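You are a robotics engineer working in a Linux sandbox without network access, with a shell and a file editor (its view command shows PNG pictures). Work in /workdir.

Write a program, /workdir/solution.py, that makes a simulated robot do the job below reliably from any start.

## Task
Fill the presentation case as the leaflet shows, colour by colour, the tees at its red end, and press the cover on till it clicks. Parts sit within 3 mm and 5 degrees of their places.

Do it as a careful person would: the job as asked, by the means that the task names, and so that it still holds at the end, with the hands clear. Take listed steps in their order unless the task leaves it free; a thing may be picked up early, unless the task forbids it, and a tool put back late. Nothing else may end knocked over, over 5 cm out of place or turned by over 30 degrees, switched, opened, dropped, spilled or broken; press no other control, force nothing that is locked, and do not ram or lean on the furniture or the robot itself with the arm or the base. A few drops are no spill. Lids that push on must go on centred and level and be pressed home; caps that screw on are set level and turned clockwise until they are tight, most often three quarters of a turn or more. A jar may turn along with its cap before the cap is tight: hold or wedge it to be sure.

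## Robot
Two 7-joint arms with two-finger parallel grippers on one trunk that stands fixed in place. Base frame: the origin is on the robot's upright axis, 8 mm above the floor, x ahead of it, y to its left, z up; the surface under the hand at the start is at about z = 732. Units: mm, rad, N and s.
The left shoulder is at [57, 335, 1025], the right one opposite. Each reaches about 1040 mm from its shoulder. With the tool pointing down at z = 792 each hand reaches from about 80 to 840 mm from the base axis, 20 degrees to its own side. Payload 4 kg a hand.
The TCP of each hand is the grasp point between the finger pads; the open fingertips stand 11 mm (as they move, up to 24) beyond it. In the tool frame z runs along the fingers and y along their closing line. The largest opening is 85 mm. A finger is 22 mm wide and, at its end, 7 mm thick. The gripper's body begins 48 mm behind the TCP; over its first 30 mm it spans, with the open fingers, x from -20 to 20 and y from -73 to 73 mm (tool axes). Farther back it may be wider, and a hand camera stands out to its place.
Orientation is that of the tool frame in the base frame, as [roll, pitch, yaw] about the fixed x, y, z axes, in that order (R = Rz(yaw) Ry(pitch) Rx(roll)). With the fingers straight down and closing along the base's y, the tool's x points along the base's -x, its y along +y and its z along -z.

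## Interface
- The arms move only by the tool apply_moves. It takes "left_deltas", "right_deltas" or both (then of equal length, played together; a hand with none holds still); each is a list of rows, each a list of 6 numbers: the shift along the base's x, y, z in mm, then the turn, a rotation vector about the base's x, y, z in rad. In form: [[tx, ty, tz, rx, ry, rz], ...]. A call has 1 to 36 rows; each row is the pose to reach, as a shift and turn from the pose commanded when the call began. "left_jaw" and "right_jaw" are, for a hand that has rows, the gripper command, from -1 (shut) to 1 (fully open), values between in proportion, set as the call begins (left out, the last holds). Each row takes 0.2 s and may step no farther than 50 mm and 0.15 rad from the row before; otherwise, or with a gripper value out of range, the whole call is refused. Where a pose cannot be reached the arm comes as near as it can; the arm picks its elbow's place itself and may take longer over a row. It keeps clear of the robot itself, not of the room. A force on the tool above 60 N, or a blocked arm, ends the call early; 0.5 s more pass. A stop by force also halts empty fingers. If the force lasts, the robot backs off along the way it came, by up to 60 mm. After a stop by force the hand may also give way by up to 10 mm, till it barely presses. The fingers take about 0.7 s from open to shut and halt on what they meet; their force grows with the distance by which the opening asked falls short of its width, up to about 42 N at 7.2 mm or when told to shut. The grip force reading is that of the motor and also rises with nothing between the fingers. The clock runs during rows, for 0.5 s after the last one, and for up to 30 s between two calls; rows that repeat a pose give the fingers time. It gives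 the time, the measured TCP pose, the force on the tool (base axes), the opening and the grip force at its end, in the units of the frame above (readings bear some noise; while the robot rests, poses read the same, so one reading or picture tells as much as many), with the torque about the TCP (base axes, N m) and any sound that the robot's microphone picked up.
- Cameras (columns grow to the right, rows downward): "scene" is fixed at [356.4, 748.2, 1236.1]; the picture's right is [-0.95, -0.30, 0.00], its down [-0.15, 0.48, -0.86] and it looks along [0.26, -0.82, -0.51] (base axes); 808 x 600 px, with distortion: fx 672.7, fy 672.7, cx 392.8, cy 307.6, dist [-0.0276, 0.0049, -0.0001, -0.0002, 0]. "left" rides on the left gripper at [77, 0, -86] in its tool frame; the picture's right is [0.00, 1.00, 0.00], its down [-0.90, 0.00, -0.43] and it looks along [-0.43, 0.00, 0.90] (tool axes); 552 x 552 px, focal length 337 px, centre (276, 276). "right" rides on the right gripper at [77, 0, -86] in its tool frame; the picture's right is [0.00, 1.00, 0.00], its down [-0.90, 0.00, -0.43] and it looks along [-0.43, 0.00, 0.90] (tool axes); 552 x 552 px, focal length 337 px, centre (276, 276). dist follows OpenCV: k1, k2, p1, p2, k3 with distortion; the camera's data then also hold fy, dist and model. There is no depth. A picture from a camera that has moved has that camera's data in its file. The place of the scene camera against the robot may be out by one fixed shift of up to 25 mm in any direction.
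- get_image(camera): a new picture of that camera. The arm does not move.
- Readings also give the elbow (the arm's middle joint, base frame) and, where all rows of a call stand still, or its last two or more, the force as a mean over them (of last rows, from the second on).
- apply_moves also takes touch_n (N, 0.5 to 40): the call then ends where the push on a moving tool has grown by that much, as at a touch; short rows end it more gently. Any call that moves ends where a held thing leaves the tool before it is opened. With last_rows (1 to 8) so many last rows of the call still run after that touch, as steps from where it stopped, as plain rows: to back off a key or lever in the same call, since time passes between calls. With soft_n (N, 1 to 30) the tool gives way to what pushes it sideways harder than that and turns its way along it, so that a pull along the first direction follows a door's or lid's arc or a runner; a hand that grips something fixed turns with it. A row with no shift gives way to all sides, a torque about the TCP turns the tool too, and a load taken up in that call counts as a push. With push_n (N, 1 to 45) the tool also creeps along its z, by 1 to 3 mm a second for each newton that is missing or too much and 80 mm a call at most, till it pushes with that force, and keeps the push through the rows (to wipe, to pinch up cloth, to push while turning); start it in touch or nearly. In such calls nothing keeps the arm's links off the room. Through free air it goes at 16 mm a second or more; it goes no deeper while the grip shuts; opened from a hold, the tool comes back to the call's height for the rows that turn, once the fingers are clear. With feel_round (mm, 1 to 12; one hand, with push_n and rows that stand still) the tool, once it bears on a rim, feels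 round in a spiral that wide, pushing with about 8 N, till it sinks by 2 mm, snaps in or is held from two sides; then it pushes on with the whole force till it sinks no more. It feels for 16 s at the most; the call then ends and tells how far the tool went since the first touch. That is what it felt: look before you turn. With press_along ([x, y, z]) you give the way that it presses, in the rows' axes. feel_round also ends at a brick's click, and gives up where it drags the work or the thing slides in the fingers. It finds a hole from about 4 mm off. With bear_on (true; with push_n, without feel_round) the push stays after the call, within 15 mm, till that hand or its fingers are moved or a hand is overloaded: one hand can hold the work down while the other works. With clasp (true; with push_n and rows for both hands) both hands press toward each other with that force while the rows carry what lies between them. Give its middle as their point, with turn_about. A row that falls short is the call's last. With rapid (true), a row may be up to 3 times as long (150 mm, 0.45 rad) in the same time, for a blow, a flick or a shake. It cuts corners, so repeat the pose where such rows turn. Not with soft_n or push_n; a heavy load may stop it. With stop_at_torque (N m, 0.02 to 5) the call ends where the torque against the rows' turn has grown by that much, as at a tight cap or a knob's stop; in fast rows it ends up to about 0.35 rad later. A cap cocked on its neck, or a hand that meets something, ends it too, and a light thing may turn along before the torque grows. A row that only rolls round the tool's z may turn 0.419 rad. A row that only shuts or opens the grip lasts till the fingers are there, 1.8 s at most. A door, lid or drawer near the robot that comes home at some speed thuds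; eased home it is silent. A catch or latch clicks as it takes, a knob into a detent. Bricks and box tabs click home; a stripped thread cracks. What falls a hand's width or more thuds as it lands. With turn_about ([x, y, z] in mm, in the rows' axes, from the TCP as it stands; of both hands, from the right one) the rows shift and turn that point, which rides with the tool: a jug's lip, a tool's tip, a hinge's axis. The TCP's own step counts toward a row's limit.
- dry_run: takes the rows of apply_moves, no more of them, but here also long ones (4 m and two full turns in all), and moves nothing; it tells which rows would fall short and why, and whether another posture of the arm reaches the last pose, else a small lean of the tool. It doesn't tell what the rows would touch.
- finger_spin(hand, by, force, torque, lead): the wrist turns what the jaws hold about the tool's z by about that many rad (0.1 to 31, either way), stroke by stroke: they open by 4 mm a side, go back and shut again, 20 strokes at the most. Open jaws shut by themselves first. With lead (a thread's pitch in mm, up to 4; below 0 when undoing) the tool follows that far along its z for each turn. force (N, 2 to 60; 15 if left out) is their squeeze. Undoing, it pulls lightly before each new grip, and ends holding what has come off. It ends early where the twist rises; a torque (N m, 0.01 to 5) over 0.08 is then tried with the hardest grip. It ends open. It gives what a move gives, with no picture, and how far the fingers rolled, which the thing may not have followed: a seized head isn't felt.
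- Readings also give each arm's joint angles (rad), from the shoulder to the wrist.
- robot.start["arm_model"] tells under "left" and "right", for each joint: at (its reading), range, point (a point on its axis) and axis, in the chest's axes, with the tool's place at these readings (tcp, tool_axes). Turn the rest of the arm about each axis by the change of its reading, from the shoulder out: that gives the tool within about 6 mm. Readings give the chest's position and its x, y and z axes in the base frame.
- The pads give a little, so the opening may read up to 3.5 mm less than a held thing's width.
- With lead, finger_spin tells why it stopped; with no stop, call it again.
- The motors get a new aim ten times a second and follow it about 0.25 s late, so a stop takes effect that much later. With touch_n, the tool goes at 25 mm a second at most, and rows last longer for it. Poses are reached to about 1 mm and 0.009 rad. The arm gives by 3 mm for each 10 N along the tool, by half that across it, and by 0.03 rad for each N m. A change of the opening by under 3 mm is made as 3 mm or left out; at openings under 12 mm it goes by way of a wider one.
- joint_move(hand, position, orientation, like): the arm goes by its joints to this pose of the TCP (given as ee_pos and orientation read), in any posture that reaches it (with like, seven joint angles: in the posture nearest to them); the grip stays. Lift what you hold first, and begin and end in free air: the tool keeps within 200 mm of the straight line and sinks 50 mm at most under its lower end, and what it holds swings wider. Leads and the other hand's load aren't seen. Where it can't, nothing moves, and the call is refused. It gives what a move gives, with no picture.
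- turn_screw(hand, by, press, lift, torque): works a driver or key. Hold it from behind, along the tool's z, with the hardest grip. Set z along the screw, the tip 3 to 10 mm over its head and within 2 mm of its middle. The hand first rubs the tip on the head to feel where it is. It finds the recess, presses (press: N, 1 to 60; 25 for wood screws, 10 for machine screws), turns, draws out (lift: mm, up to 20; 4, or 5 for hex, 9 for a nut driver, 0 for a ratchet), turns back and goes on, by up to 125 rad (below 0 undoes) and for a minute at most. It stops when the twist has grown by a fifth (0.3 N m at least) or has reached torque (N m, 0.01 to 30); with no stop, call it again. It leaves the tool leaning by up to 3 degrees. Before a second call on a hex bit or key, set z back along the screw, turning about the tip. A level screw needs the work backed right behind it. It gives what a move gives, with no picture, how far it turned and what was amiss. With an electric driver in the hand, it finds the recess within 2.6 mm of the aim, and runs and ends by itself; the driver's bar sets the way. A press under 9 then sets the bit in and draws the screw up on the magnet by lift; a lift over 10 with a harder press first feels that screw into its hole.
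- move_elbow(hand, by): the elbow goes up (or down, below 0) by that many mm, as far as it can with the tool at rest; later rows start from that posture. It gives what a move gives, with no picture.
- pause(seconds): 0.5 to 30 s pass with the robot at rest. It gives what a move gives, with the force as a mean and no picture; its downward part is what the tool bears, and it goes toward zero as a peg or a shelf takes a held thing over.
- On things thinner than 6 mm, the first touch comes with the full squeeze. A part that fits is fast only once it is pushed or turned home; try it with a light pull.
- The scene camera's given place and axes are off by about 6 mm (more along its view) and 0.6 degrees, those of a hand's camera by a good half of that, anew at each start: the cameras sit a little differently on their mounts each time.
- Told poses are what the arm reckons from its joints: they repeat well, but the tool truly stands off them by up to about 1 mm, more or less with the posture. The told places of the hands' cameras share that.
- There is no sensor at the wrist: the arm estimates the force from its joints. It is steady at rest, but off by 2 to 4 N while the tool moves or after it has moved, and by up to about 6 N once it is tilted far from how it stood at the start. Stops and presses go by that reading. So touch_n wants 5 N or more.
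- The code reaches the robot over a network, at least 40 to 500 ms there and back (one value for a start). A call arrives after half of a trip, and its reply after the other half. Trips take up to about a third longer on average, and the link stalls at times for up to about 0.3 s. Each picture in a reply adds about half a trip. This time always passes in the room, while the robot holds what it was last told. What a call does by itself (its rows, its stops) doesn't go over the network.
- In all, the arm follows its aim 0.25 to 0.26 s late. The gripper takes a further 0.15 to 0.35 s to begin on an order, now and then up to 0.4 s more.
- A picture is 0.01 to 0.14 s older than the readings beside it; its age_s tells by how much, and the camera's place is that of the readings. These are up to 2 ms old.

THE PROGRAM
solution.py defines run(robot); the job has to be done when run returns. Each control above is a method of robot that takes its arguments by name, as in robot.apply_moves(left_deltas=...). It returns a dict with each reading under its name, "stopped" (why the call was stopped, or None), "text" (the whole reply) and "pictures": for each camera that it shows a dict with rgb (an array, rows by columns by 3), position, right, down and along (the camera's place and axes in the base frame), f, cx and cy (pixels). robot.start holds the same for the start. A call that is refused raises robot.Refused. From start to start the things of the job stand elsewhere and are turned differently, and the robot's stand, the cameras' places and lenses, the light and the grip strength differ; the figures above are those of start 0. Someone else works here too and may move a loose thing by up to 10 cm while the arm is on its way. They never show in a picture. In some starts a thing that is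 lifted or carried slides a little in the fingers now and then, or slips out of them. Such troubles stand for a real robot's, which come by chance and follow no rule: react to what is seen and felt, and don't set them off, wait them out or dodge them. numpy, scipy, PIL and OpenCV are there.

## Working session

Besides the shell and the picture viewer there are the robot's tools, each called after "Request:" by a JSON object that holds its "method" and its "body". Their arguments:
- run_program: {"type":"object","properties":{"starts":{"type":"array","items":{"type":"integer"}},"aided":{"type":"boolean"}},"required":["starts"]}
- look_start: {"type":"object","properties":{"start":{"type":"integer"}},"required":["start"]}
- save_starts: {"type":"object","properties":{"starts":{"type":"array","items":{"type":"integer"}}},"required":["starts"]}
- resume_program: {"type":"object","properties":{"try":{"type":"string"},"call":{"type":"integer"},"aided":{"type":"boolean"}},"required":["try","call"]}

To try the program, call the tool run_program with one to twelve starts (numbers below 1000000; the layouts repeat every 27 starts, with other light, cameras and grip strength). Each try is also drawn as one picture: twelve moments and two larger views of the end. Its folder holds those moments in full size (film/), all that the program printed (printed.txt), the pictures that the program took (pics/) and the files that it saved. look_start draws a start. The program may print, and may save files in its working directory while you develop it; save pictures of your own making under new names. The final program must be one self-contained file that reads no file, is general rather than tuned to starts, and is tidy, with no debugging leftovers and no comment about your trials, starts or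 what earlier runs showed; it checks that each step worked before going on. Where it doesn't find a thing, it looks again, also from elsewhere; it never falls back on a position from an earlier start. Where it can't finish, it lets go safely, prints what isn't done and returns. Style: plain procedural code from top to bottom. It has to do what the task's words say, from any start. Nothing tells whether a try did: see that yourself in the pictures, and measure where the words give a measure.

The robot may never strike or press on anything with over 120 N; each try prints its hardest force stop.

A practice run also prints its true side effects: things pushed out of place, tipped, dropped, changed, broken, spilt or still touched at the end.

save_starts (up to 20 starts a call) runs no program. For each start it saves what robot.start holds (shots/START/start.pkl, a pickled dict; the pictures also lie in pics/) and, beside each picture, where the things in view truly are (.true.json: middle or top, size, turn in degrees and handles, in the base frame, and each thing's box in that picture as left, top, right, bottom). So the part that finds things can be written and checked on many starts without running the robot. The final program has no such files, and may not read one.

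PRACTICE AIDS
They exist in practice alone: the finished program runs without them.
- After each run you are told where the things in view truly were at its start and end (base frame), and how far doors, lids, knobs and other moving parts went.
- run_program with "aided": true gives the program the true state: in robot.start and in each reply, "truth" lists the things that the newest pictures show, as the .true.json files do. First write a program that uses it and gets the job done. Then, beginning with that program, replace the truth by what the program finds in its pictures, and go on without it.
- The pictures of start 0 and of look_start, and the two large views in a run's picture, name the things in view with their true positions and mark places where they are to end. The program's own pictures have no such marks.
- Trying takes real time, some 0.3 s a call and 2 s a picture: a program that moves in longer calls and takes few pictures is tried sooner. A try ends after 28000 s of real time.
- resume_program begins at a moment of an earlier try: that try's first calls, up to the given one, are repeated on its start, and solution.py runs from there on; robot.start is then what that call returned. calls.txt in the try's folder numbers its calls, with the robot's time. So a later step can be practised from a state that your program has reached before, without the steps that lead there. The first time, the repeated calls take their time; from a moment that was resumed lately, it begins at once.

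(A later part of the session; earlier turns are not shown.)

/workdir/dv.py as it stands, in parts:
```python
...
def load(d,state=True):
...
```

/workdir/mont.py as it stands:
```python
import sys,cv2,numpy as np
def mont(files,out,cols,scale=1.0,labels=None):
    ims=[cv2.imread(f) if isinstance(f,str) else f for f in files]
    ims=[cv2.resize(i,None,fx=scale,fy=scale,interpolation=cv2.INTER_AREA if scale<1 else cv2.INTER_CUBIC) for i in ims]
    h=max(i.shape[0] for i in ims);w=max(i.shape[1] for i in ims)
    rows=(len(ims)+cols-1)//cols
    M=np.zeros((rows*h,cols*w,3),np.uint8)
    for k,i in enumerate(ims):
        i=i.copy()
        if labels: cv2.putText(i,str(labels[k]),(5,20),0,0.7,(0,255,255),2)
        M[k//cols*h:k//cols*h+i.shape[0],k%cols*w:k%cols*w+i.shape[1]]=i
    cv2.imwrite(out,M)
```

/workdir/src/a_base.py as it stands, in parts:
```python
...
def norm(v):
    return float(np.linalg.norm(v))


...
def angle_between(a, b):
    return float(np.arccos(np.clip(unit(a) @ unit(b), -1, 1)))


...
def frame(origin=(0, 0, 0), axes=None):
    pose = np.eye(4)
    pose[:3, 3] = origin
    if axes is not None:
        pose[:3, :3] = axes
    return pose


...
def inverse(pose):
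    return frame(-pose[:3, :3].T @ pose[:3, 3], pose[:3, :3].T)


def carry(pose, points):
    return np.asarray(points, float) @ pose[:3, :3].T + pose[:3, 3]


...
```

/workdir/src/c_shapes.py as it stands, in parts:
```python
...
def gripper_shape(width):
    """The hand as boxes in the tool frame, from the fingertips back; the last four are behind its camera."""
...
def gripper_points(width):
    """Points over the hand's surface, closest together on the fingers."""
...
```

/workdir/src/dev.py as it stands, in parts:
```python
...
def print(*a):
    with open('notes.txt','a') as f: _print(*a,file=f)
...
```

```bash
cd /workdir && cat src/d_fit.py src/e_colour.py
```

```text
# ------------------------------------------------------------------ cameras and outline fitting

def take_view(hand):
    picture = command("get_image", camera=hand)["pictures"][hand]
    return make_view(hand, picture, opening(hand), tcp(hand))


def make_view(hand, picture, width, tool):
    return {"hand": hand, "rgb": cv2.GaussianBlur(np.asarray(picture["rgb"], np.float32), (0, 0), 0.6),
            "told": frame(picture["position"], np.c_[picture["right"], picture["down"], picture["along"]]),
            "f": picture["f"], "centre": np.array([picture["cx"], picture["cy"]]) - 0.5,
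            "width": width, "tool": tool, "masks": {}, "held": dict(W["held"])}


def is_calibrated(hand):
    return W["mount"][hand].any()


def eye(view):
    """The camera's pose, corrected for how it truly sits on its mount."""
    return nudged(view["told"], W["mount"][view["hand"]])


def project(view, points):
    seen = carry(inverse(eye(view)), points)
    return seen[..., :2] / np.maximum(seen[..., 2:], 5.0) * view["f"] + view["centre"]


def rays(view, pixels):
    flat = (np.asarray(pixels, float) - view["centre"]) / view["f"]
    return unit(np.concatenate([flat, np.ones_like(flat[..., :1])], -1) @ eye(view)[:3, :3].T)


def at_height(view, pixels, z):
    """Where the rays through pixels meet the level z."""
    origin, ways = eye(view)[:3, 3], rays(view, pixels)
    return origin + ways * (z - origin[2]) / np.minimum(ways[..., 2:], -0.02)


def sample(image, pixels):
    grid = np.asarray(pixels, np.float32)
    rows = grid.reshape(len(grid), -1, 2)
    values = cv2.remap(image, rows, None, cv2.INTER_LINEAR, borderMode=cv2.BORDER_REPLICATE)
    return values.reshape(grid.shape[:-1] + image.shape[2:])


def grown(mask, pixels):
    kernel = cv2.getStructuringElement(cv2.MORPH_ELLIPSE, (2 * abs(pixels) + 1,) * 2)
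    return (cv2.dilate if pixels > 0 else cv2.erode)(mask.astype(np.uint8), kernel)


def silhouette(view, pieces):
    mask = np.zeros(view["rgb"].shape[:2], np.uint8)
    for piece in pieces:
        hull = cv2.convexHull(np.clip(project(view, piece) * 8, -1e5, 1e5).astype(np.int32))
        cv2.fillConvexPoly(mask, hull, 1, shift=3)
    return mask


def blind_spots(view, sought=None):
    """Pixels taken up by the hand itself, by what it holds (unless that is sought) and by the border."""
    hand = [carry(view["tool"], piece) for piece in gripper_shape(view["width"])[:-4]]
    mask = grown(silhouette(view, hand), 2 if is_calibrated(view["hand"]) else 14)
    name, grip = view["held"].get(view["hand"], (sought, None))
    if name not in (sought, "cover"):
        mask |= grown(silhouette(view, pieces_of(name, view["tool"] @ grip)), 4)
    mask[:3], mask[-3:], mask[:, :3], mask[:, -3:] = 1, 1, 1, 1
    return mask


def unhidden(view, points, sought=None):
    return sample(blind_spots(view, sought), np.clip(project(view, points), -5, 5000)) == 0


def in_sight(view, points, name):
    """Which points of a thing no other thing hides from the camera."""
    steps = 1.5 * 1.3 ** np.arange(17)
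    way = points[:, None] + unit(eye(view)[:3, 3] - points)[:, None] * steps[:, None]
    near = [other for other in all_but(name, "cover", "leaflet", "rest") if distance_to([other], way[::8]).min() < 40]
    return np.all(distance_to(near, way) > np.minimum(steps * 0.15 - 0.7, 1.5), axis=1)


def outline(view, shape, pose, blind):
    """Points (in the shape's frame) along its visible outline, and the outward normals in the picture."""
    points, normals, owners, hulls = [], [], [], []
    for number, piece in enumerate(shape):
        pixels = project(view, carry(pose, piece))
        order = cv2.convexHull(pixels.astype(np.float32), returnPoints=False)[:, 0]
        order = np.r_[order, order[0]]
        sides = np.diff(pixels[order], axis=0)
        outward = unit(sides[:, ::-1] * [1, -1])
        run = np.r_[0, np.cumsum(np.linalg.norm(sides, axis=1))]
        count = int(np.clip(run[-1] / 2, 8, 60 + run[-1] ** 0.5 * 4))
        place = np.interp((np.arange(count) + 0.5) / count * run[-1], run, np.arange(len(run)))
        side = np.minimum(place.astype(int), len(sides) - 1)
        share = (place - side)[:, None]
        points.append(piece[order[side]] * (1 - share) + piece[order[side + 1]] * share)
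        normals.append(outward[side])
        owners.append(np.full(count, number))
        hulls.append((outward, np.sum(outward * pixels[order[:-1]], axis=1)))
    points, normals, owners = map(np.concatenate, (points, normals, owners))
    pixels = project(view, carry(pose, points))
    keep = sample(blind, pixels) == 0
    for number, (outward, offset) in enumerate(hulls):
        keep &= (owners == number) | (((pixels + 0.3 * normals) @ outward.T - offset).max(axis=1) > 0)
    return points[keep], normals[keep]


def find_edges(view, pixels, normals, reach, colour):
    """Searches along each normal for where the colour ends or for any edge."""
    steps = np.arange(-reach - 3, reach + 3.1, 0.5)
    along = normals[:, ::-1] * [1, -1]
    grid = (pixels[:, None, None] + normals[:, None, None] * steps[:, None, None]
            + along[:, None, None] * np.array([[-0.8], [0.0], [0.8]]))
    profile = sample(view["rgb"], grid).mean(axis=2)
    slope = np.linalg.norm(gaussian_filter1d(profile, 1.3, axis=1, order=1), axis=2) * 2
    weight = np.exp(-0.7 * (steps / reach) ** 2) * (np.abs(steps) <= reach)
    rows = np.arange(len(pixels))
    found = np.ones(len(pixels), bool)
    if colour != "edge":
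        inside = sample(colour_mask(view, colour).astype(np.float32), grid).mean(axis=2)
        fall = -gaussian_filter1d(inside, 3.0, axis=1, order=1) * 7.5
        rough = np.argmax(fall * weight, axis=1)
        found = fall[rows, rough] > 0.4
        weight = np.exp(-0.5 * ((steps - steps[rough][:, None]) / 1.6) ** 2)
    peaks = np.zeros_like(slope)
    peaks[:, 1:-1] = slope[:, 1:-1] * ((slope[:, 1:-1] >= slope[:, :-2]) & (slope[:, 1:-1] > slope[:, 2:]))
    best = np.clip(np.argmax(np.sqrt(peaks) * weight, axis=1), 1, len(steps) - 2)
    before, top, after = (slope[rows, best + k] for k in (-1, 0, 1))
    offset = steps[best] + np.clip(0.25 * (after - before) / np.maximum(2 * top - before - after, 1e-6), -0.3, 0.3)
    return pixels + normals * offset[:, None], found & (peaks[rows, best] > 1.5)


def match_outlines(views, name, model, pose, reach):
    """Pairs the outlines of a model with edges; also counts the points looked for."""
    matches, sought = [], 0
    for view in views:
        blind = blind_spots(view, name)
        for colour, shape in model:
            points, normals = outline(view, shape, pose(view), blind)
            if len(points):
                places = carry(pose(view), points)
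                edges, found = find_edges(view, project(view, places), normals, reach, colour)
                seen = in_sight(view, places, name)
                sought += seen.sum()
                matches.append((view, points[seen & found], normals[seen & found], edges[seen & found]))
    return matches, sought


def misfit(matches, pose):
    return np.concatenate([np.zeros(0)] + [np.sum((project(view, carry(pose(view), points)) - edges) * normals, axis=1)
                                           for view, points, normals, edges in matches])


def softened(errors, width):
    """Residuals whose squares grow only slowly past width, so that wrong edges count little."""
    return np.sign(errors) * width * np.sqrt(np.log1p((errors / width) ** 2))


def fit(views, name, guess, freedom, reaches=(8, 4, 2), model=None, held=False):
    """Moves a thing's pose until its outlines lie on the pictures' edges.

    freedom is how far each of the six pose numbers may be expected to change. With held, pose
    and freedom are in the tool frame. Gives the pose and the share of the outline that fits.
    """
    freedom = np.array(freedom, float)
    spread = np.kron(np.eye(2), guess[:3, :3].T if held else np.eye(3)) @ np.diag(freedom)[:, freedom > 0]

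    def posed(x):
        pose = sized(nudged(guess, spread @ x))
        return lambda view: view["tool"] @ pose if held else pose

    x = np.zeros(spread.shape[1])
    for reach in reaches:
        matches, sought = match_outlines(views, name, model or MODELS[kind(name)], posed(x), reach)
        if sum(len(match[1]) for match in matches) < 12:
            return guess, 0.0
        x = least_squares(lambda x: np.r_[softened(misfit(matches, posed(x)), reach / 4), x], x, max_nfev=25).x
    return nudged(guess, spread @ x), float(np.sum(np.abs(misfit(matches, posed(x))) < 1.3)) / sought



# ------------------------------------------------------------------ colours

# name: middle hue and spread in degrees, least saturation, least brightness
HUES = {"green": (153, 34, 0.35, 0.08), "blue": (219, 15, 0.55, 0.1), "red": (356, 18, 0.5, 0.1),
        "pink": (326, 30, 0.22, 0.15), "yellow": (58, 19, 0.45, 0.15), "orange": (19, 16, 0.42, 0.45)}


def learn_table_colour(views):
    """The table fills most of a survey; its colour tells the camera's cast and brightness."""
    grid = grid_at(W["table"], 10.0, np.array([[350.0, -450.0], [800.0, 450.0]]))
    colours = [sample(view["rgb"], project(view, grid))[unhidden(view, grid)] for view in views]
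    W["table colour"][views[0]["hand"]] = np.median(np.concatenate(colours), axis=0)


def has_hue(hsv, colour):
    middle, spread, least_saturation, least_value = HUES[colour]
    return ((np.abs((hsv[..., 0] - middle + 180) % 360 - 180) < spread)
            & (hsv[..., 1] > least_saturation) & (hsv[..., 2] > least_value))


def colour_mask(view, colour):
    if colour not in view["masks"]:
        hsv = cv2.cvtColor(view["rgb"] / 255, cv2.COLOR_RGB2HSV)
        table = W["table colour"][view["hand"]]
        red, green, blue = cv2.split(view["rgb"])
        if colour == "wood":
            mask = (red > np.clip(1.25 * table[0] / table[2], 0.95, 1.3) * blue + 2) & (red > 0.92 * green)
        elif colour == "dark wood":
            mask = colour_mask(view, "wood") & (green < 0.8 * table[1])
        elif colour == "blue":
            redness = red / (blue + 1) * table[2] / table[0]
            mask = grown(has_hue(hsv, colour) & (redness < 0.48), 2) & (redness < 0.62)
        elif colour == "white":
            mask = (hsv[..., 1] < 0.25) & (red > 1.15 * table[0])
        elif colour == "table":
            ratio = np.log((view["rgb"] + 1) / table)
            mask = (np.ptp(ratio, axis=2) < 0.14) & (np.abs(ratio[..., 1] + 0.2) < 0.5)
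        else:
            mask = has_hue(hsv, colour)
        view["masks"][colour] = mask.astype(np.uint8)
    return view["masks"][colour]
```

```bash
cd /workdir && cat src/g_find.py
```

```text
# ------------------------------------------------------------------ finding things

AREA = np.array([[150.0, -620.0], [990.0, 600.0]])

# How the large things show from above: colour, length, width and height of the patch.
OBLONGS = {"insert": ("green", 214, 110, 22), "case": ("wood", 245, 141, 15), "cover": ("wood", 56, 16, 85),
           "block": ("wood", 225, 48, 18), "rest": ("wood", 193, 115, 12), "leaflet": ("white", 410, 40, 0)}
LEAST_SHARE = {"insert": 0.72, "case": 0.6, "cover": 0.55, "block": 0.6}


def survey(hand, spots=((400, 230), (690, 230))):
    """Pictures of the hand's half of the table from high up."""
    views = []
    for x, y in spots:
        spot = [x, y * SIDE[hand], W["table"] + 290]
        options = [(abs(yaw), within_reach(hand, frame(spot, tool_axes(yaw * SIDE[hand])), 15.0))
                   for yaw in (0.1, 0.3, 0.6, 0.9)]
        travel(hand, easiest(hand, options, np.zeros((1, 3)))[1], None if hand in W["held"] else 85.0)
        views.append(take_view(hand))
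    return views


def grid_at(z, cell, area=AREA):
    x, y = np.meshgrid(*(np.arange(low, high, cell) for low, high in area.T), indexing="ij")
    return np.dstack([x, y, np.full_like(x, z)])


def plan_view(views, colour, grid):
    """A colour as the views show it on a level grid: 1 where it is, -1 where it isn't, 0 where unseen."""
    total, weights = 0.0, 1e-6
    for view in views:
        pixels = np.clip(project(view, grid), -5, 5000)
        weight = unhidden(view, grid) * unit(eye(view)[:3, 3] - grid)[..., 2] ** 12
        total += weight * (2 * sample(colour_mask(view, colour).astype(np.float32), pixels) - 1)
        weights += weight
    return (total / weights).astype(np.float32)


def oblongs(views, name, count):
    """The likeliest poses on the table of a large thing, by its patch of colour."""
    colour, length, width, height = OBLONGS[name]
    cell = float(np.clip(width / 10, 2.0, 5.0))
    grid = grid_at(W["table"] + height * W["scale"], cell)
    plan = plan_view(views, colour, grid)
    half, border = np.array([length, width]) * W["scale"] / 2, 4 * cell
    span = int((norm(half) + 2 * border) / cell) + 1
    offsets = np.dstack(np.mgrid[-span:span + 1, -span:span + 1]) * cell
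    yaws = -np.arange(36) * np.pi / 36
    scores = []
    for yaw in yaws:
        local = offsets @ turn(UP * yaw)[:2, :2]
        beyond = (np.abs(local) - half).max(axis=2)
        inside, around = beyond < 0, (beyond > cell) & (beyond < border)
        if name == "leaflet":
            # Its paper goes on behind the foot; the free ends tell it from a wall.
            ends = (np.abs(np.abs(local[..., 0]) - half[0] - 2 * border) < border / 2) & (np.abs(local[..., 1]) < half[1])
            around = (around & (local[..., 1] < -half[1])) + 4 * ends
        kernel = (inside / inside.sum() - around / around.sum()) / 2
        scores.append(cv2.filter2D(plan, -1, kernel.astype(np.float32), borderType=cv2.BORDER_CONSTANT))
    grid[..., 2] = W["table"]
    taken = all_but(name, *HEADS, *BALLS, "rest", "leaflet") if name in ("block", "rest") else []
    best = np.max(scores, axis=0) * (distance_to(taken, grid + UP * 8) > 5)
    best_yaw = yaws[np.argmax(scores, axis=0)]
    poses = []
    while len(poses) < count and best.max() > 0.4:
        place = np.unravel_index(np.argmax(best), best.shape)
        poses.append(level(grid[place], best_yaw[place]))
        best[np.linalg.norm(grid - grid[place], axis=2) < length / 2] = 0
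    return poses


def map_table(views):
    """Notes for each cell of the table how far it is from the table's edge."""
    bare = grown(plan_view(views, "table", grid_at(W["table"], 5.0)) > 0, -2)
    borders = cv2.findContours(bare, cv2.RETR_EXTERNAL, cv2.CHAIN_APPROX_SIMPLE)[0]
    top = cv2.fillConvexPoly(np.zeros_like(bare), cv2.convexHull(max(borders, key=cv2.contourArea)), 1)
    W["to edge"] = 5.0 * cv2.distanceTransform(np.pad(top, 1), cv2.DIST_L2, 5)[1:-1, 1:-1]


def free_spots(near, room):
    """A few spots of bare table with that much room around them, those near a point first."""
    grid = grid_at(W["table"], 5.0)
    free = np.minimum(W["to edge"] - 20, distance_to(W["at"], grid + UP * 5))
    merit = np.minimum(free, room) - 0.15 * np.linalg.norm(grid[..., :2] - near, axis=2)
    spots = []
    for _ in range(6):
        spots.append(grid[np.unravel_index(np.argmax(merit), merit.shape)])
        merit[np.linalg.norm(grid - spots[-1], axis=2) < 70] = -np.inf
    return spots


def best_fit(fits, least):
    pose, share = max(fits, key=lambda entry: entry[1], default=(None, 0.0))
    return pose if share >= least else None


def half_turned(pose):
    return nudged(pose, [0, 0, 0, 0, 0, np.pi])


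def shown(view, name, pose):
    """The share of a thing that a view would show."""
    corners = np.concatenate(pieces_of(name, pose))
    points = ((corners[:, None] + corners[None]) / 2).reshape(-1, 3)
    return np.mean(unhidden(view, points) & in_sight(view, points, name))


def fullest_view(views, name, pose):
    """The view that shows most of a thing, and among equals the one most nearly above it."""
    return max(views, key=lambda view: shown(view, name, pose) + 0.5 * unit(eye(view)[:3, 3] - pose[:3, 3])[2])


def fit_large(view, name, guess):
    """Fits the insert, case, cover or block, first by its bulk and then by its finer outlines."""
    flat, loose = level(guess[:3, 3], bearing(guess[:3, 0])), 12.0
    if is_calibrated(view["hand"]) or name != "insert":
        flat[2, 3] = min(resting_heights(name), key=lambda height: abs(height - guess[2, 3]))
        loose = 0.7 * (name == "insert") if is_calibrated(view["hand"]) else 3.0
    rough = fit([view], name, flat, [15, 15, loose, 0, 0, 0.2], (18, 9, 4), BULKS[name])[0]
    fits = [fit([view], name, start, [6, 6, loose, 0, 0, 0.1], (8, 5, 3, 2)) for start in (flat, rough)]
    if name in ("insert", "cover") and max(share for _, share in fits) < LEAST_SHARE[name]:
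        askew = [10, 10, 15, 0.15, 0.15, 0.15]
        for start in (guess, fit([view], name, rough, askew, (18, 9, 4), BULKS[name])[0]):
            pose, share = fit([view], name, start, askew, (14, 9, 5, 3, 2))
            fits.append((pose, share - 0.08))
    pose, share = max(fits, key=lambda entry: entry[1])
    return pose, share * looks_right(view, name, pose)


def resting_heights(name):
    """The heights of a large thing that lies level: on the table and, for insert and cover, in the case."""
    rises = {"insert": (THICK, THICK + FLOOR), "cover": (0, FLOOR)}.get(name, (0,))
    return [W["table"] + rise * W["scale"] for rise in rises]


def looks_right(view, name, pose):
    """Checks the colours that tell a thing's ends apart, or tell it from other things, as far as they show."""
    def colours(points, image):
        points = carry(sized(pose), points)
        return sample(image, project(view, points))[unhidden(view, points) & in_sight(view, points, name)]

    if name == "case":
        red, plain = (colours(np.linspace([x, -55, RIM], [x, 55, RIM], 20), view["rgb"]) for x in (111.5, -111.5))
        return min(len(red), len(plain)) < 3 or np.median(unit(red)[:, 1]) < np.median(unit(plain)[:, 1])
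    if name == "insert":
        green = colours(np.mean(INSERT_MARKS[-4:], axis=1), colour_mask(view, "green"))
        return 3 * green.sum() <= len(green)
    corner = np.array([24, 4, 90.8] if name == "cover" else [105, 17, BLOCK_TOP])
    wood = colours(np.linspace(corner, corner * [-1, -1, 1], 20), colour_mask(view, "wood"))
    return 2 * wood.sum() > len(wood)


def find_large(views, name):
    fits = []
    for place in oblongs(views, name, 5 if name == "cover" else 2):
        guesses = [place, half_turned(place)] if name in ("insert", "case") else [place]
        guesses = [shifted(guess, UP * (height - W["table"])) for guess in guesses for height in resting_heights(name)]
        view = fullest_view(views, name, guesses[-1])
        if shown(view, name, guesses[-1]) > 0.4:
            fits += [fit_large(view, name, guess) for guess in guesses]
        if best_fit(fits, LEAST_SHARE[name] + 0.15) is not None:
            break
    return best_fit(fits, LEAST_SHARE[name])


def resting_places(view, pixel, lift):
    """Where a thing seen at a pixel may be, if its middle lies that far above what it rests on."""
    places = []
    for name, top, dimple in (("cover", 73, 0), ("insert", 0, 7.5), ("block", BLOCK_TOP, 0), ("rest", 10, 3.4)):
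        if name in W["at"]:
            height = W["at"][name][2, 3] + top * W["scale"]
            place = at_height(view, pixel, height + (lift - dimple * (lift == BALL)) * W["scale"])
            if distance_to([name], [*place[:2], height]) < 5:
                places.append(place)
    place = at_height(view, pixel, W["table"] + lift * W["scale"])
    on_table = sample(W["to edge"], [(place[1::-1] - AREA[0, ::-1]) / 5])[0] > 5
    return places + [place] * bool(on_table and distance_to(all_but("leaflet", "rest", *HEADS, *BALLS), place) > -4)


def ball_colour(view, centre):
    """The colour that fills a ball's disc in the picture, or None."""
    disc = (silhouette(view, [centre + GLOBE * 0.6]) > 0) & (blind_spots(view, "ball") == 0)
    if disc.sum() < 30:
        return None
    pixels = view["rgb"][disc]
    middle = np.median(pixels, axis=0)
    hsv = cv2.cvtColor(middle[None, None] / 255, cv2.COLOR_RGB2HSV)[0, 0]
    table = W["table colour"][view["hand"]]
    if np.mean(np.linalg.norm(unit(pixels) - unit(middle), axis=1) < 0.2) < 0.6 or middle[0] < 1.1 * table[0]:
        return None
    return next((colour for colour in ("yellow", "orange", "pink") if has_hue(hsv, colour)),
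                "white" if hsv[1] < 0.3 else None)


def find_balls(views):
    """The colour and pose of each ball, found as round edges of a ball's size."""
    cell = 2.0
    grid = grid_at(W["table"] + 28 * W["scale"], cell)
    x, y = np.mgrid[-14:15, -14:15] * cell
    band = (np.abs(np.hypot(x, y) - BALL * W["scale"] * 1.03) < 2.2) / np.maximum(x * x + y * y, 1)
    kernels = [(band * form / np.count_nonzero(band)).astype(np.float32) for form in (x * x - y * y, 2 * x * y)]
    fits = []
    for view in views:
        plan = sample(view["rgb"], np.clip(project(view, grid), -5, 5000))
        along, across = np.gradient(plan, axis=(0, 1))
        weight = unhidden(view, grid) / (np.sum(along ** 2 + across ** 2, axis=2) + 60)
        forms = (np.sum(along ** 2 - across ** 2, axis=2), np.sum(2 * along * across, axis=2))
        score = sum(cv2.filter2D(form * weight, -1, kernel) for form, kernel in zip(forms, kernels))
        while score.max() > 0.42:
            centre = grid[np.unravel_index(np.argmax(score), score.shape)]
            score[np.abs(grid - centre).max(axis=2) < BALL] = 0
            for place in resting_places(view, project(view, centre), BALL)[:1]:
                pose, share = fit([view], "ball", frame(place), [8, 8, 0.5, 0, 0, 0], (4, 3, 2))
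                colour = ball_colour(view, pose[:3, 3])
                if colour and share > 0.7:
                    fits.append((share + unit(eye(view)[:3, 3] - centre)[2], colour, pose))
    balls = []
    for _, colour, pose in sorted(fits, key=lambda entry: -entry[0]):
        if all(norm((pose - other)[:3, 3]) > 1.5 * BALL for _, other in balls):
            balls.append((colour, pose))
    return balls


def lying(origin, yaw):
    """The pose of a tee on its side, with its head toward yaw."""
    return frame(origin, turn(UP * yaw) @ turn([0, np.pi / 2, 0]))


def holes_for(name):
    """Where a tee or the repairer may be standing: in the block or in the insert."""
    holes = [seat(name)] if "insert" in W["at"] else []
    if "block" in W["at"]:
        holes += [W["at"]["block"] @ frame(np.array([x, 0, BLOCK_TOP]) * W["scale"])
                  for x in np.linspace(-BLOCK_END_HOLE, BLOCK_END_HOLE, 5 if name in TEES else 2)]
    return holes


def is_upright(pose):
    return pose[2, 2] > 0.7


def is_askew(pose):
    return pose[2, 2] < np.cos(0.035)


def fit_tee(view, name, guess):
    """Fits a standing or lying tee; the share also counts how well it matches its patch of colour."""
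    colour, shape = MODELS[name][0]
    upright = is_upright(guess)
    shape = shape[2 * upright:]
    freedom = [3, 3, 0, 0.01, 0.01, 0] if upright else [0, 5, 5, 0.2, 0, 0]
    rough = fit([view], name, guess, freedom, (8, 4), [(colour, shape)])[0]
    pose, share = max((fit([view], name, start, freedom, (3, 2), [("edge", shape)]) for start in (rough, guess)),
                      key=lambda entry: entry[1])
    inside = silhouette(view, [carry(sized(pose), piece) for piece in shape])
    near = grown(inside, int(np.sqrt(inside.sum()) / 3) + 2) > blind_spots(view, name)
    inside, pixels = inside[near] > 0, view["rgb"][near]
    if inside.sum() < 30 or inside.all() or colour_mask(view, colour)[near][inside].mean() < 0.4:
        return pose, 0.0
    contrast = np.linalg.norm(unit(pixels) - unit(np.median(pixels[inside], axis=0)), axis=1)
    patch = contrast < 0.6 * np.percentile(contrast[~inside], 60)
    return pose, share * np.sum(inside & patch) / np.sum(inside if upright else inside | patch)


def patches(view, mask, least, most):
    """The pixels of each patch of a mask that covers so many square mm of the table and is seen from above."""
    count, labels, stats, middles = cv2.connectedComponentsWithStats(grown(grown(mask > blind_spots(view), 1), -1))
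    ways = eye(view)[:3, 3] - at_height(view, middles, W["table"])
    areas = stats[:, cv2.CC_STAT_AREA] * (ways @ eye(view)[:3, 2] / view["f"]) ** 2
    return [np.argwhere(labels == label)[:, ::-1] for label in range(1, count)
            if least < areas[label] < most and unit(ways[label])[2] > 0.65]


def lying_guesses(view, pixels, name):
    """Both ways round in which a tee or the repairer may lie to make that patch."""
    guesses = []
    for place in resting_places(view, pixels.mean(axis=0), 6.0 if name in TEES else 3.5):
        yaw = bearing(np.linalg.svd(at_height(view, pixels, place[2]) - place, full_matrices=False)[2][0])
        guesses += [lying(place - heading(to) * (HEADS[name] / 2 - 4), to) for to in (yaw, yaw + np.pi)]
    return guesses


def find_tee(views, name):
    fits = []
    for view in views:
        for pixels in patches(view, colour_mask(view, name.split()[0]), 50, 1200):
            ray = rays(view, pixels.mean(axis=0))
            guesses = [hole for hole in holes_for(name)
                       if norm(np.cross(ray, carry(hole, UP * HEADS[name] / 2) - eye(view)[:3, 3])) < 10]
            fits += [fit_tee(view, name, guess) for guess in guesses or lying_guesses(view, pixels, name)]
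    return best_fit(fits, 0.5)


def fit_repairer(view, guess):
    """Fits the lying repairer. Standing, its sides mirror what is around it, so only its bright top is checked."""
    if not is_upright(guess):
        return fit([view], "repairer", guess, [0, 5, 5, 0.2, 0, 0], (8, 4, 2))
    top = silhouette(view, [carry(sized(guess), slab(6, 20, 34, 34))]) > blind_spots(view)
    bright = colour_mask(view, "white")
    return guess, 3 * bright[top].sum() / (top.sum() + 5)


def find_repairer(views):
    fits = [fit_repairer(fullest_view(views, "repairer", hole), hole) for hole in holes_for("repairer")
            if distance_to([name for name in TEES if name in W["at"]], hole[:3, 3]) > 5]
    if best_fit(fits, 0.65) is None:
        fits = [fit_repairer(view, guess) for view in views
                for pixels in patches(view, colour_mask(view, "white"), 250, 1500)
                for guess in lying_guesses(view, pixels, "repairer")
                if distance_to([name for name in BALLS + ["leaflet"] if name in W["at"]], guess[:3, 3]) > 3]
    return best_fit(fits, 0.65)


def calibrate(hand):
    """Finds how the hand's camera sits on its mount, and the insert's pose and size, from seven views."""
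    spin = W["arms"][hand]["sense"][6] * np.sign(joints(hand)[6])
    yaw = yaw_and_lean(tcp(hand)[:3, :3])[0]
    matches = []
    for distance, turned, lean, aside in ((170, 0, 0, -70), (130, 0, 0, 80), (80, 0.7, 0.35, 0), (110, 1.4, -0.4, 0),
                                          (110, 1.5, 0, 65), (110, 2.3, 0, -65), (70, 2.3, 0.2, 0)):
        view = look_at(hand, carry(W["at"]["insert"], [15, 0, 0]), distance, yaw + spin * turned, lean, aside)
        pose, share = fit_large(view, "insert", W["at"]["insert"])
        pose = pose if share > 0.8 else find_large([view], "insert")
        if pose is None or (matches and has_moved(pose, W["at"]["insert"], 20)):
            raise RuntimeError("the insert is not where it was")
        move_to("insert", pose if is_askew(pose) else level(pose[:3, 3], bearing(pose[:3, 0])))
        pose = sized(fit([view], "insert", pose, [8, 8, 8, 0.05, 0.05, 0.05], (4, 3, 2))[0])
        matches += match_outlines([view], "insert", MODELS["insert"], lambda _: pose, 2)[0]
    solve_mount(hand, matches)


def has_moved(pose, before, distance):
    return np.linalg.norm(carry(pose, INSERT) - carry(before, INSERT), axis=1).max() > distance


def solve_mount(hand, matches):
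    """Solves for the mount, the insert's pose, the scale and the arm's small error in each view."""
    first = not is_calibrated(OTHER[hand])
    tilt = 0.05 * is_askew(W["at"]["insert"])
    spread = np.array([3] * 3 + [0.008] * 3 + [20, 20, 20, tilt, tilt, 0.1, 0.05 * first] + [0.25] * 3 * len(matches))

    def residuals(x):
        W["mount"][hand], change, growth, wobbles = np.split(x * spread, [6, 12, 13])
        pose = sized(nudged(W["at"]["insert"], change), W["scale"] + growth[0])
        errors = [misfit([match], lambda _: shifted(pose, wobble)) for match, wobble in zip(matches, wobbles.reshape(-1, 3))]
        return np.r_[0.4 * softened(np.concatenate(errors), 1.0), x]

    x = least_squares(residuals, np.zeros(len(spread))).x
    if np.std(residuals(x)[:-len(x)]) > 0.25 or np.abs(x[13:]).max() > 8:
        W["mount"][hand] = np.zeros(6)
        raise RuntimeError("the views of the insert don't agree")
    move_to("insert", nudged(W["at"]["insert"], (x * spread)[6:12]))
    if first:
        W["scale"] += x[12] * spread[12]
        W["table"] = W["at"]["insert"][2, 3] - THICK * W["scale"]
```

```bash
cd /workdir && cat brief.py lg.py sv.py dv.py; ls runs; df -h . | tail -1; nproc
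```

```text
# condensed notes: only the unusual
import sys,re,numpy as np
for d in sys.argv[1:]:
    print('##',d); cur='';shown=True
    for l in open(d+'/notes.txt'):
        l=re.sub(r"'stops so far[^']*',? ?",'',l.strip()); v=[np.array(x.split(),float) for x in re.findall(r'\[([-\d. e+]+)\]',l)]
        if '=====' in l: cur=l; shown=False; continue
        if re.match(r"\[\d+\] \['stopped: TOUCH[^']*'\]$",l) or re.match(r"\[\d+\] \['[^']*TOUCH[^']*'\]$",l): continue
        if l.endswith('[]') or re.search(r'handover.* (0\.[89]\d*|1\.0) \[|heard: snap|^The case is f',l): continue
        if 'pressed' in l and 'snap' in l and np.abs(v[0]).max()<2: continue
        if 'at grip' in l and np.abs(v[0]).max()<1.5: continue
        m=re.search(r'(load|through cover) ([\d.]+)',l)
        if m and float(m[2])>0.6 and np.abs(v[0]).max()<2 and (len(v)<2 or np.abs(v[1]).max()<70): continue
        if 'seat moved' in l and np.abs(v[0]).max()<2: continue
        if 'seated' in l and v and np.abs(v[0]).max()<1.3: continue
        if 'left above' in l and np.abs(v[0]).max()<2.5: continue
        if not shown: print(cur.replace('=====','==')); shown=True
        print('  ',re.sub(r'\s+',' ',l)[:130])
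import pickle,sys,numpy as np
np.set_printoptions(precision=1,suppress=True,linewidth=200)
L=pickle.load(open(sys.argv[1]+'/log.pkl','rb'))
for n,name,a,r in L:
    if int(sys.argv[2])<=n<=int(sys.argv[3]):
        if name=='get_image': print(n,'img',a['camera']); continue
        h=a.get('hand') or ('left' if 'left_deltas' in a else 'right'); d=a.get(h+'_deltas',[[0]*6])
        print(n,r['t'],h[0],name if name!='apply_moves' else '',len(d),np.array(d[-1][:3]),{k:round(v,2) if isinstance(v,float) else v for k,v in a.items() if 'deltas' not in k and k not in('like','position','orientation')},r[h+'_ee_pos'],'F',r[h+'_contact_force'],'w',r[h+'_grip_width'],r[h+'_grip_force'],r['stopped'] or '')
# sv.py run  call[:name,...] ...   overlay of views
from dv import *
import sys
ims=[];lab=[]
for a in sys.argv[1:]:
    if 'start' in a: vs=load('runs/'+a); SN=pickle.load(open('runs/'+a+'/snap.pkl','rb')); print([(v['rec']['call'],v['hand'][0]) for v in vs] if len(sys.argv)==2 else '',end=''); continue
    c,*ns=a.split(':'); c=int(c); v=min(vs,key=lambda v:abs(v['rec']['call']-c)); c=v['rec']['call']; W.update(SN.get(c,{}))
    it=[]
    for n in (ns[0].split(',') if ns else []):
        n=n.replace('_',' '); h=holder(n)
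        if h: it.append((kind(n),(v['tool'] if h==v['hand'] else None)@W['held'][h][1]))
        elif n in W['at']: it.append((kind(n),W['at'][n]))
    ims.append(draw(v,it,552,int(ns[1]) if len(ns)>1 else 600) if it else img(v)); lab.append(c)
if ims: mont(ims,'tmp/a.png',min(4,len(ims)),0.72 if len(ims)>3 else 1,lab)
from solution import *
from mont import mont
import types,glob,json,time
def load(d,state=True):
    s=int(d.split('start')[1]); 
    st=pickle.load(open(f'shots/0/start.pkl','rb')); init(types.SimpleNamespace(start=st))
    V=pickle.load(open(d+'/views.pkl','rb')); S=pickle.load(open(d+'/state.pkl','rb'))
    if state: W.update(S)
    vs=[]
    for r in V:
        v=_make_view0(r['hand'],r['picture'],r['width'],r['tool']); v['held']=r['held']; v['rec']=r; vs.append(v)
    return vs
import solution; _make_view0=solution._make_view
def truths(vs):
    T={}
    for v in vs:
        t=v['rec']['truth'] or []
        if isinstance(t,dict): t=t.get('things',[])
        for x in t:
            k=x['name']
            if 'ball' in k and 'rest' not in k:
                for j in range(3):
                    if k+str(j) not in T or norm(np.array(T[k+str(j)]['centre'])-x['centre'])<20: k=k+str(j);break
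            T[k]=x
    return T
def img(v): return np.ascontiguousarray(np.asarray(v['rec']['picture']['rgb'])[...,::-1].astype(np.uint8))
def draw(v,items,size=480,pad=15):
    """items: (name,pose) or (shape,pose)"""
    items=[(s,P) for n,P in items for s in ([m[1] for m in MODELS[n]] if isinstance(n,str) else [n])]
    px=np.concatenate([project(v,carry(sized(P),p)) for s,P in items for p in s]); lo=np.maximum(px.min(0)-pad,0); hi=np.minimum(px.max(0)+pad,552); k=size/max((hi-lo).max(),10)
    im=cv2.warpAffine(img(v),np.array([[k,0,-lo[0]*k],[0,k,-lo[1]*k]]),(size,size),flags=cv2.INTER_CUBIC)
    for s,P in items:
        p,n=outline(v,s,sized(P),blind_spots(v,'cover') if not v['held'] else blind_spots(v,v['held'].get(v['hand'],[None])[0]))
        if len(p):
          for q in (project(v,carry(sized(P),p))-lo)*k: cv2.circle(im,(int(round(q[0])),int(round(q[1]))),1,(0,255,0),-1)
    return im

_c={}
def at_call(d,c,after=0):
    if d not in _c: _c[d]=(load('runs/'+d),pickle.load(open('runs/'+d+'/snap.pkl','rb')))
    vs,SN=_c[d]; v=min(vs,key=lambda v:abs(v['rec']['call']-c)); W.update(copy.deepcopy(SN.get(v['rec']['call'] if not after else after,{}))); v['masks']={}; return v

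def sd(v,shape,P,e):
    o=[]
    for p in shape:
        px=project(v,carry(P,p)); h=px[cv2.convexHull(px.astype(np.float32),returnPoints=False)[:,0]]
        n=unit((np.roll(h,-1,0)-h)[:,::-1]*[1,-1]); o.append((e@n.T-np.sum(n*h,1)).max(1))
    return np.min(o,0)
def frozen(v):
    v=dict(v); v['told']=eye(v); v['st']=dict(scale=W['scale'],at=dict(W['at'])); v['st']['table colour']=W['table colour']; return v
def shapefit(items,name,f,x0,sig,free,reaches=(6,4,3,2)):
    """items: (frozen view,pose)"""
    W['mount']={h:np.full(6,1e-9) for h in HANDS}; n=len(x0); x0=np.r_[x0,np.zeros(6*len(items))]; sig=np.r_[sig,np.tile(free,len(items))]; y=np.zeros(len(x0))
    for r in reaches:
        M=[]; x=x0+y*sig
        for i,(v,P) in enumerate(items):
            W.update(v['st'])
            for k,mod in enumerate(f(x[:n])):
                M+=[(i,k,m) for m in match_outlines([v],name,[mod],lambda _:sized(nudged(P,x[n+6*i:])),r)[0] if len(m[1])]
        def res(y):
            x=x0+y*sig; F=f(x[:n])
            return np.r_[softened(np.concatenate([sd(m[0],F[k][1],sized(nudged(items[i][1],x[n+6*i:]),m[0]['st']['scale']),m[3]) for i,k,m in M]),r/4),y]
        s=least_squares(res,y,max_nfev=10); y=s.x
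    x=x0+y*sig; print('rms',np.std(s.fun)); return x[:n],x[n:].reshape(-1,6)*[1,1,1,1e3,1e3,1e3]
003_start0
004_start0
005_start0
006_start0
007_start0
008_start0
009_start1
009_start2
009_start3
009_start4
010_start9
011_start9
012_start9
013_start0
013_start4
014_start0
015_start0
016_start0
016_start4
016_start7
016_start9
017_start4
018_start1
018_start13
018_start16
018_start17
018_start2
018_start22
018_start3
018_start4
/dev/vda        252G  3.9G   78G   5% /
2
```

```bash
cd /workdir && python3 brief.py runs/018_start2 runs/018_start16 runs/018_start17 | cut -c1-150; python3 brief.py runs/018_start3 | head -30; grep -h handover runs/01[68]*/notes.txt | head -30
```

```text
## runs/018_start2
28 == insert 68.4
   47 seated insert [-1.34 0.4 0.1 ]
190 == blue tee 431.7
   201 handover [465. 255. 817.44] 0.0 [0. 0. 0.] [0. 0. 0.]
   209 handover [465. 255. 817.44] 0.0 [0. 0. 0.] [0. 0. 0.]
   [216] ['stopped in row 4 (right hand): the force on the tool passed its limit at 76 N (the readings are from after the stop) (hand
   [218] ['heard: thud', 'stopped (left hand): the force on the tool passed its limit at 62 N (the readings are from after the stop) 
   Trying again: the blue tee has left the fingers
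299 == cover 721.4
   Trying again: the cover is not where it was
   316 left above [-0.35 -0.24 2.98] [-2.1 -1.6 -1.2]
   322 END 784.4
## runs/018_start16
189 == blue tee 371.6
   [206] ['stopped in row 7 (left hand): the force on the tool passed its limit at 64 N (the readings are from after the stop) (hand 
   [208] ['stopped in row 5 (right hand): the force on the tool passed its limit at 82 N (the readings are from after the stop) (hand
   [209] ['stopped in row 4 (right hand): the force on the tool passed its limit at 76 N (the readings are from after the stop) (hand
259 == cover 546.7
   278 END 593.0
## runs/018_start17
188 == blue tee 389.8
   [203] ['stopped in row 7 (right hand): the force on the tool passed its limit at 60 N (the readings are from after the stop) (hand
224 == red tee 480.5
   Trying again: the fingers missed the red tee
   254 load 0.9 [0.16 0.14 0. ] [ -0.29 -79.37 -0.04]
262 == cover 568.1
   277 left above [-0.62 -0.76 3.21] [-1.2 -2.7 0.2]
   282 END 620.6
## runs/018_start3
159 == pink tee 302.3
   168 load 0.55 [0.01 0.37 0. ] [0.75 0.39 0.03]
188 == blue tee 365.5
   Giving up: the blue tee could not be put in its place
   Not in place: blue tee, red tee, cover
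   441 END 925.2
  202 handover [665.  50. 807.] 0.95 [ 0.09 -0.24  0.53] [-0.   -0.02  0.  ]
  230 handover [670.  35. 807.] 0.94 [ 0.38 -0.73  0.4 ] [ 0.   -0.03 -0.  ]
  224 handover [560.   170.   808.53] 0.95 [ 0.49 -0.24  1.14] [-0. -0. -0.]
  262 handover [570.   165.   808.53] 0.97 [0.9  0.61 1.34] [ 0.   -0.01  0.  ]
  200 handover [535.    75.   824.04] 0.96 [0.43 0.17 0.98] [0. 0. 0.]
  229 handover [470.   105.   824.04] 0.94 [ 0.26  0.32 -0.42] [-0.   -0.04  0.  ]
  197 handover [680.    45.   812.59] 0.95 [-0.38 -0.05 -1.59] [ 0.   -0.04  0.  ]
  225 handover [470.   155.   812.59] 0.94 [ 0.56 -0.36  0.19] [-0.   -0.04 -0.  ]
  201 handover [ 370.  -120.   816.8] 0.93 [-0.83  0.41  1.06] [ 0.   -0.05 -0.  ]
  241 handover [735.   15.  816.8] 1.0 [ 1.05 -0.1  -0.29] [-0.   -0.05 -0.  ]
  201 handover [415.   -25.   824.22] 0.97 [-0.22 -0.93  0.39] [ 0.   -0.01 -0.  ]
  209 handover [415.   -25.   824.22] 0.92 [-0.18 -0.57 -1.07] [ 0.   -0.05 -0.  ]
  245 handover [415.   -20.   824.22] 0.97 [ 0.4  -1.24 -1.01] [-0.   -0.05 -0.  ]
  201 handover [465.   255.   817.44] 0.0 [0. 0. 0.] [0. 0. 0.]
  209 handover [465.   255.   817.44] 0.0 [0. 0. 0.] [0. 0. 0.]
  256 handover [355.   -95.   817.44] 0.95 [-1.37  0.1   0.91] [ 0.   -0.03 -0.  ]
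  281 handover [475.   255.   817.44] 0.92 [ 0.33 -0.18 -0.09] [-0.   -0.02 -0.  ]
  199 handover [470.   100.   811.19] 0.86 [-0.53 -0.51 -2.11] [ 0.   -0.05  0.  ]
  226 handover [470.   100.   811.19] 0.85 [ 0.06 -0.49  0.72] [ 0.   -0.01  0.  ]
  198 handover [365.    60.   815.24] 0.95 [-0.48  0.49  0.82] [ 0.   -0.03  0.  ]
  206 handover [365.    60.   815.24] 0.95 [-0.52  0.31  0.81] [ 0.   -0.03  0.  ]
  214 handover [365.    60.   815.24] 0.96 [-0.44  0.23  0.92] [ 0.   -0.03  0.  ]
  224 handover [365.    60.   815.24] 0.96 [-0.18  0.1   1.  ] [ 0.   -0.01 -0.  ]
  232 handover [365.    60.   815.24] 0.95 [-0.14 -0.14  1.15] [ 0.   -0.01  0.  ]
  242 handover [365.    60.   815.24] 0.95 [-0.09  0.43  0.82] [-0.    0.02 -0.  ]
  250 handover [365.    60.   815.24] 0.96 [0.07 0.34 0.85] [-0.    0.03  0.  ]
  258 handover [365.    60.   815.24] 0.95 [-0.15  0.16  0.7 ] [0.   0.02 0.  ]
  268 handover [365.    60.   815.24] 0.95 [0.14 0.25 0.48] [-0.    0.05 -0.  ]
  276 handover [365.    60.   815.24] 0.94 [0.45 0.18 0.92] [ 0.    0.06 -0.  ]
  284 handover [365.    60.   815.24] 0.94 [0.2  0.13 0.46] [ 0.    0.05 -0.  ]
```

```bash
cd /workdir && cat > t12.py <<'E'
from dv import *
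import sys
def box_distance(piece, points, radius=0):
    beyond = np.abs(points - piece.mean(axis=0)) - np.ptp(piece, axis=0) / 2 + radius
    return np.linalg.norm(np.maximum(beyond, 0), axis=-1) + np.minimum(beyond.max(axis=-1), 0) - radius
def T(r,h): return frame(r[h+'_ee_pos'],Rotation.from_euler('xyz',r[h+'_orientation']).as_matrix())
for d in sys.argv[1:]:
    L=pickle.load(open(d+'/log.pkl','rb')); print(d); last=None; out=[]
    for n,name,a,r in L:
        if name!='apply_moves': continue
        A,B=T(r,'left'),T(r,'right')
        if norm((A-B)[:3,3])<150:
            P=carry(inverse(A)@B,gripper_points(r['right_grip_width']))
            D=np.array([box_distance(p,P) for p in gripper_shape(r['left_grip_width'])])
            k,j=np.unravel_index(np.argmin(D-0.1*np.linalg.norm(P,axis=1)),D.shape)
            out.append((n,round(angle_between(A[:3,2],B[:3,2]),2),round(D[k,j],1),int(k),P[j].round(),gripper_points(r['right_grip_width'])[j].round(),(r['stopped'] or '')[-60:-40] ,round(norm(r['left_contact_force']))))
        elif out:
            bad=[o for o in out if o[6]]
            for o in bad[:3] or [min(out,key=lambda o:o[2])]: print('  ',*o)
            out=[]
E
python3 t12.py runs/018_start{2,16,17,13,22,1,4} runs/016_start{0,7,9}; python3 t12.py runs/018_start3 | head -8
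```

```text
runs/018_start2
   203 0.88 -20.3 14 [  65.   17. -146.] [104. -16. -96.] ose now lies on the  1
   216 0.79 -15.1 14 [  62.  -15. -140.] [104.  16. -96.] n the other arm); th 5
   258 0.99 3.4 12 [ -59.  -16. -123.] [104. -16. -76.]  2
   285 1.12 -7.0 12 [-45.   0. -89.] [104.   0. -76.]  2
runs/018_start16
   206 0.67 -16.3 11 [ -24.  -15. -127.] [104. -16. -76.] n the other arm); th 2
   208 0.71 -10.1 11 [ -30.  -19. -127.] [104. -16. -76.] n the other arm); th 4
   209 0.71 -10.6 11 [ -29.  -18. -126.] [104. -16. -76.] n the other arm); th 5
   245 1.52 7.1 0 [-12.  11.  31.] [-11. -11.   7.]  3
runs/018_start17
   203 0.46 -10.2 12 [-44.   1. -94.] [  85.    0. -162.] n the other arm); th 4
   212 1.38 12.5 0 [-19.  13.  33.] [ 14.  13. -12.]  4
   248 1.72 7.8 0 [ 8.  9. 32.] [-11. -10.  24.]  4
runs/018_start13
   201 1.28 -4.3 13 [100.   0. -82.] [104.   0. -96.]  2
   228 1.54 7.6 1 [-11. -10.  32.] [ 11. -10.   7.]  4
runs/018_start22
   202 1.62 15.7 1 [ 12. -10.  40.] [-11.  10.  24.]  4
   230 1.46 11.3 0 [-12.  13.  36.] [-11. -15.  16.]  2
runs/018_start1
   202 1.03 -3.9 12 [-47.   0. -86.] [104.   0. -76.]  4
   232 1.53 8.0 1 [-12. -10.  32.] [-11.  10.   7.]  3
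runs/018_start4
   200 0.97 0.4 13 [104.  16. -77.] [ -56.   16. -125.]  1
   242 1.57 47.8 1 [-30. -22.  65.] [ 14. -22. -12.]  2
   262 1.55 8.8 1 [-12. -10.  33.] [-11.  10.   7.]  2
runs/016_start0
   205 1.0 4.9 13 [108.  16. -74.] [ -56.   16. -125.]  1
   233 1.55 7.8 1 [-11. -10.  32.] [ 11. -10.   7.]  3
runs/016_start7
   226 0.91 0.5 12 [ -49.   15. -126.] [104.  16. -76.]  4
   265 1.55 10.3 0 [-13.  10.  34.] [-11. -10.   7.]  2
runs/016_start9
runs/018_start3
   200 0.99 -15.4 13 [ 89.   1. -95.] [  85.    0. -125.] ose now lies on the  3
   208 1.0 -14.9 13 [ 89.  -1. -94.] [  85.    0. -125.] ose now lies on the  3
   217 0.98 -15.8 13 [ 88.   0. -95.] [  85.    0. -125.]  9
   225 1.0 -13.1 13 [ 75.   1. -91.] [ 104.    0. -116.]  2
   233 1.02 -13.6 13 [ 77.   1. -90.] [ 104.    0. -116.]  2
   244 1.05 -13.8 13 [  78.   -1. -102.] [ 104.    0. -116.]  9
   252 1.07 -15.0 13 [  81.   -0. -101.] [ 104.    0. -116.]  7
```

```bash
cd /workdir && ls tmp | head -50; ls shots/0 shots/0/pics 2>/dev/null
```

```text
a.jpg
a.png
b.jpg
c.jpg
m0.jpg
m1.jpg
m2.jpg
shots/0:
pics
start.pkl

shots/0/pics:
000_left.json
000_left.png
000_left.true.json
000_right.json
000_right.png
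000_right.true.json
000_scene.json
000_scene.png
000_scene.true.json
```

View /workdir/start0/pics/000_scene.png

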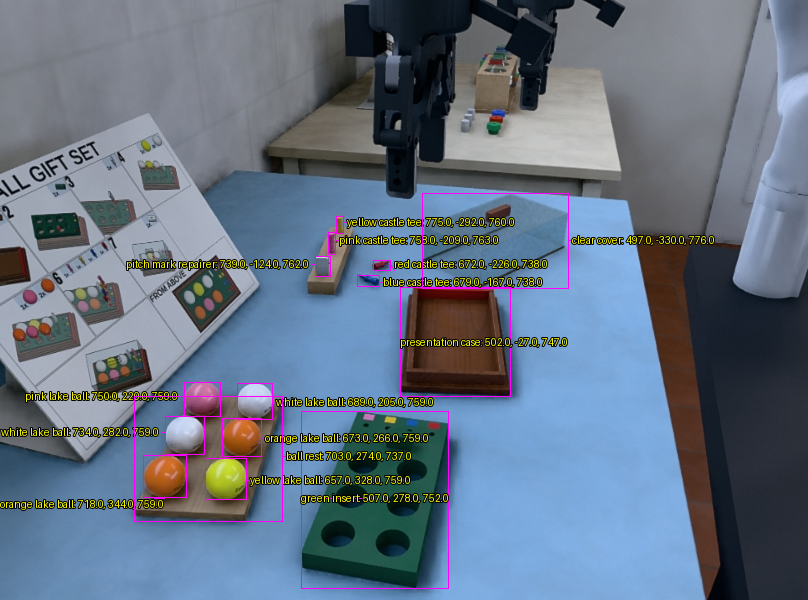

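```bash
cd /workdir && python3 lg.py runs/018_start17 196 216 | cut -c1-190; python3 - <<'E'
import pickle
L=pickle.load(open('/workdir/runs/018_start17/log.pkl','rb'))
for n,name,a,r in L:
    if 198<=n<=205: print(n,r['left_orientation'],r['right_orientation'],r['left_joint angles'],r['right_joint angles'])
    if n==203: print(r['text'][:600])
E
```

```text
196 415.4 r  22 [-262.1   93.7   58.7] {} [568.9, -98.4, 860.7] F [0.5, -2.6, 2.0] w 4.8 37.8 
197 418.7 r  13 [-153.9   54.9  -25. ] {} [415.0, -43.3, 835.3] F [-1.3, -1.1, 1.3] w 4.8 38.1 
198 423.8 l  22 [  11.1 -350.9    0. ] {'left_jaw': 0.06} [410.9, 147.9, 1019.3] F [-1.0, -1.2, 0.8] w 45.3 0.0 
199 426.5 l  10 [   4.  -119.8  -78.6] {'left_jaw': 0.06} [414.9, 29.1, 941.1] F [-2.3, -1.6, 1.8] w 45.3 0.1 
200 428.2 l  5 [  0.4 -20.9 -51.3] {} [417.6, 10.5, 898.8] F [-4.1, 9.0, 21.6] w 45.3 0.1 
201 img left
202 430.9 l  8 [ -1.6 -15.7 -34.9] {'left_jaw': -0.48} [418.2, -2.3, 876.9] F [-7.4, 18.1, 47.5] w 29.1 14.9 
203 432.9 l  13 [ -2.5 -10.3 -31.6] {'touch_n': 8.0} [417.8, -8.8, 868.7] F [-2.4, -1.3, 3.4] w 29.1 15.6 stopped in row 7 (right hand): the force on the tool passed its limit at 60 N (the r
204 435.2 l  8 [ 1.3 30.5 74. ] {} [418.9, 23.1, 942.3] F [-0.2, -1.9, 0.1] w 22.5 0.1 
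205 439.9 l  15 [-18.9 476.9  76.9] {} [400.7, 499.6, 1019.7] F [-1.4, -1.7, 0.7] w 22.5 0.0 
206 441.7 r  5 [ 5.  42.6 30.7] {} [415.1, -43.6, 835.8] F [-2.3, -2.8, 1.4] w 4.8 37.2 
207 445.2 l  14 [  14.7 -407.2 -142.9] {'left_jaw': 0.06} [414.5, 92.3, 876.6] F [-3.7, -1.8, 1.8] w 45.3 0.1 
208 446.9 l  5 [  0.7 -52.1 -19.3] {} [415.3, 40.2, 856.9] F [-4.6, -3.7, 1.6] w 45.3 0.0 
209 img left
210 448.8 l  4 [  0.6 -16.5  -2.9] {'left_jaw': -0.48} [416.0, 23.6, 854.4] F [-3.3, -0.3, 2.7] w 22.5 0.0 
211 451.1 l  8 [ -0.2 -18.2  -8.4] {'touch_n': 8.0} [415.9, 5.5, 846.1] F [-4.0, 0.3, 1.8] w 22.5 0.1 
212 453.2 l  4 [0. 0. 0.] {'left_jaw': -1.0} [416.0, 5.6, 846.1] F [-3.8, 0.3, 2.0] w 11.1 40.8 
213 455.3 r  4 [0. 0. 0.] {'right_jaw': -0.49} [415.1, -43.9, 835.7] F [-1.5, -1.5, 1.4] w 21.9 0.2 
214 457.6 r  8 [  0.1 -18.2  77.9] {} [414.9, -61.9, 913.4] F [-2.0, 0.3, -0.4] w 21.9 0.1 
215 459.1 l  4 [ 0.2 27.4 12.1] {} [415.7, 33.0, 857.9] F [-3.5, -2.8, 1.7] w 11.1 41.4 
216 462.9 r  14 [ -14.9 -438.   105.7] {} [399.8, -500.3, 1019.7] F [-0.7, 0.1, 1.5] w 21.9 0.1 
198 [2.918, 0.152, 0.583] [-3.14, -0.233, 1.571] [0.019, 0.195, -0.304, 1.78, -0.222, 1.101, -0.822] [-0.126, 0.864, -1.089, 1.894, 0.869, 0.773, 0.216]
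199 [3.14, 0.366, 1.564] [-3.14, -0.233, 1.571] [0.295, 0.382, -0.258, 1.838, -0.319, 0.77, -1.878] [-0.126, 0.864, -1.089, 1.894, 0.867, 0.773, 0.216]
200 [3.131, 0.377, 1.564] [-3.124, -0.21, 1.564] [0.33, 0.469, -0.265, 1.876, -0.337, 0.627, -1.866] [-0.122, 0.88, -1.068, 1.897, 0.874, 0.78, 0.215]Traceback (most recent call last):
  File "<stdin>", line 4, in <module>
KeyError: 'left_orientation'
```

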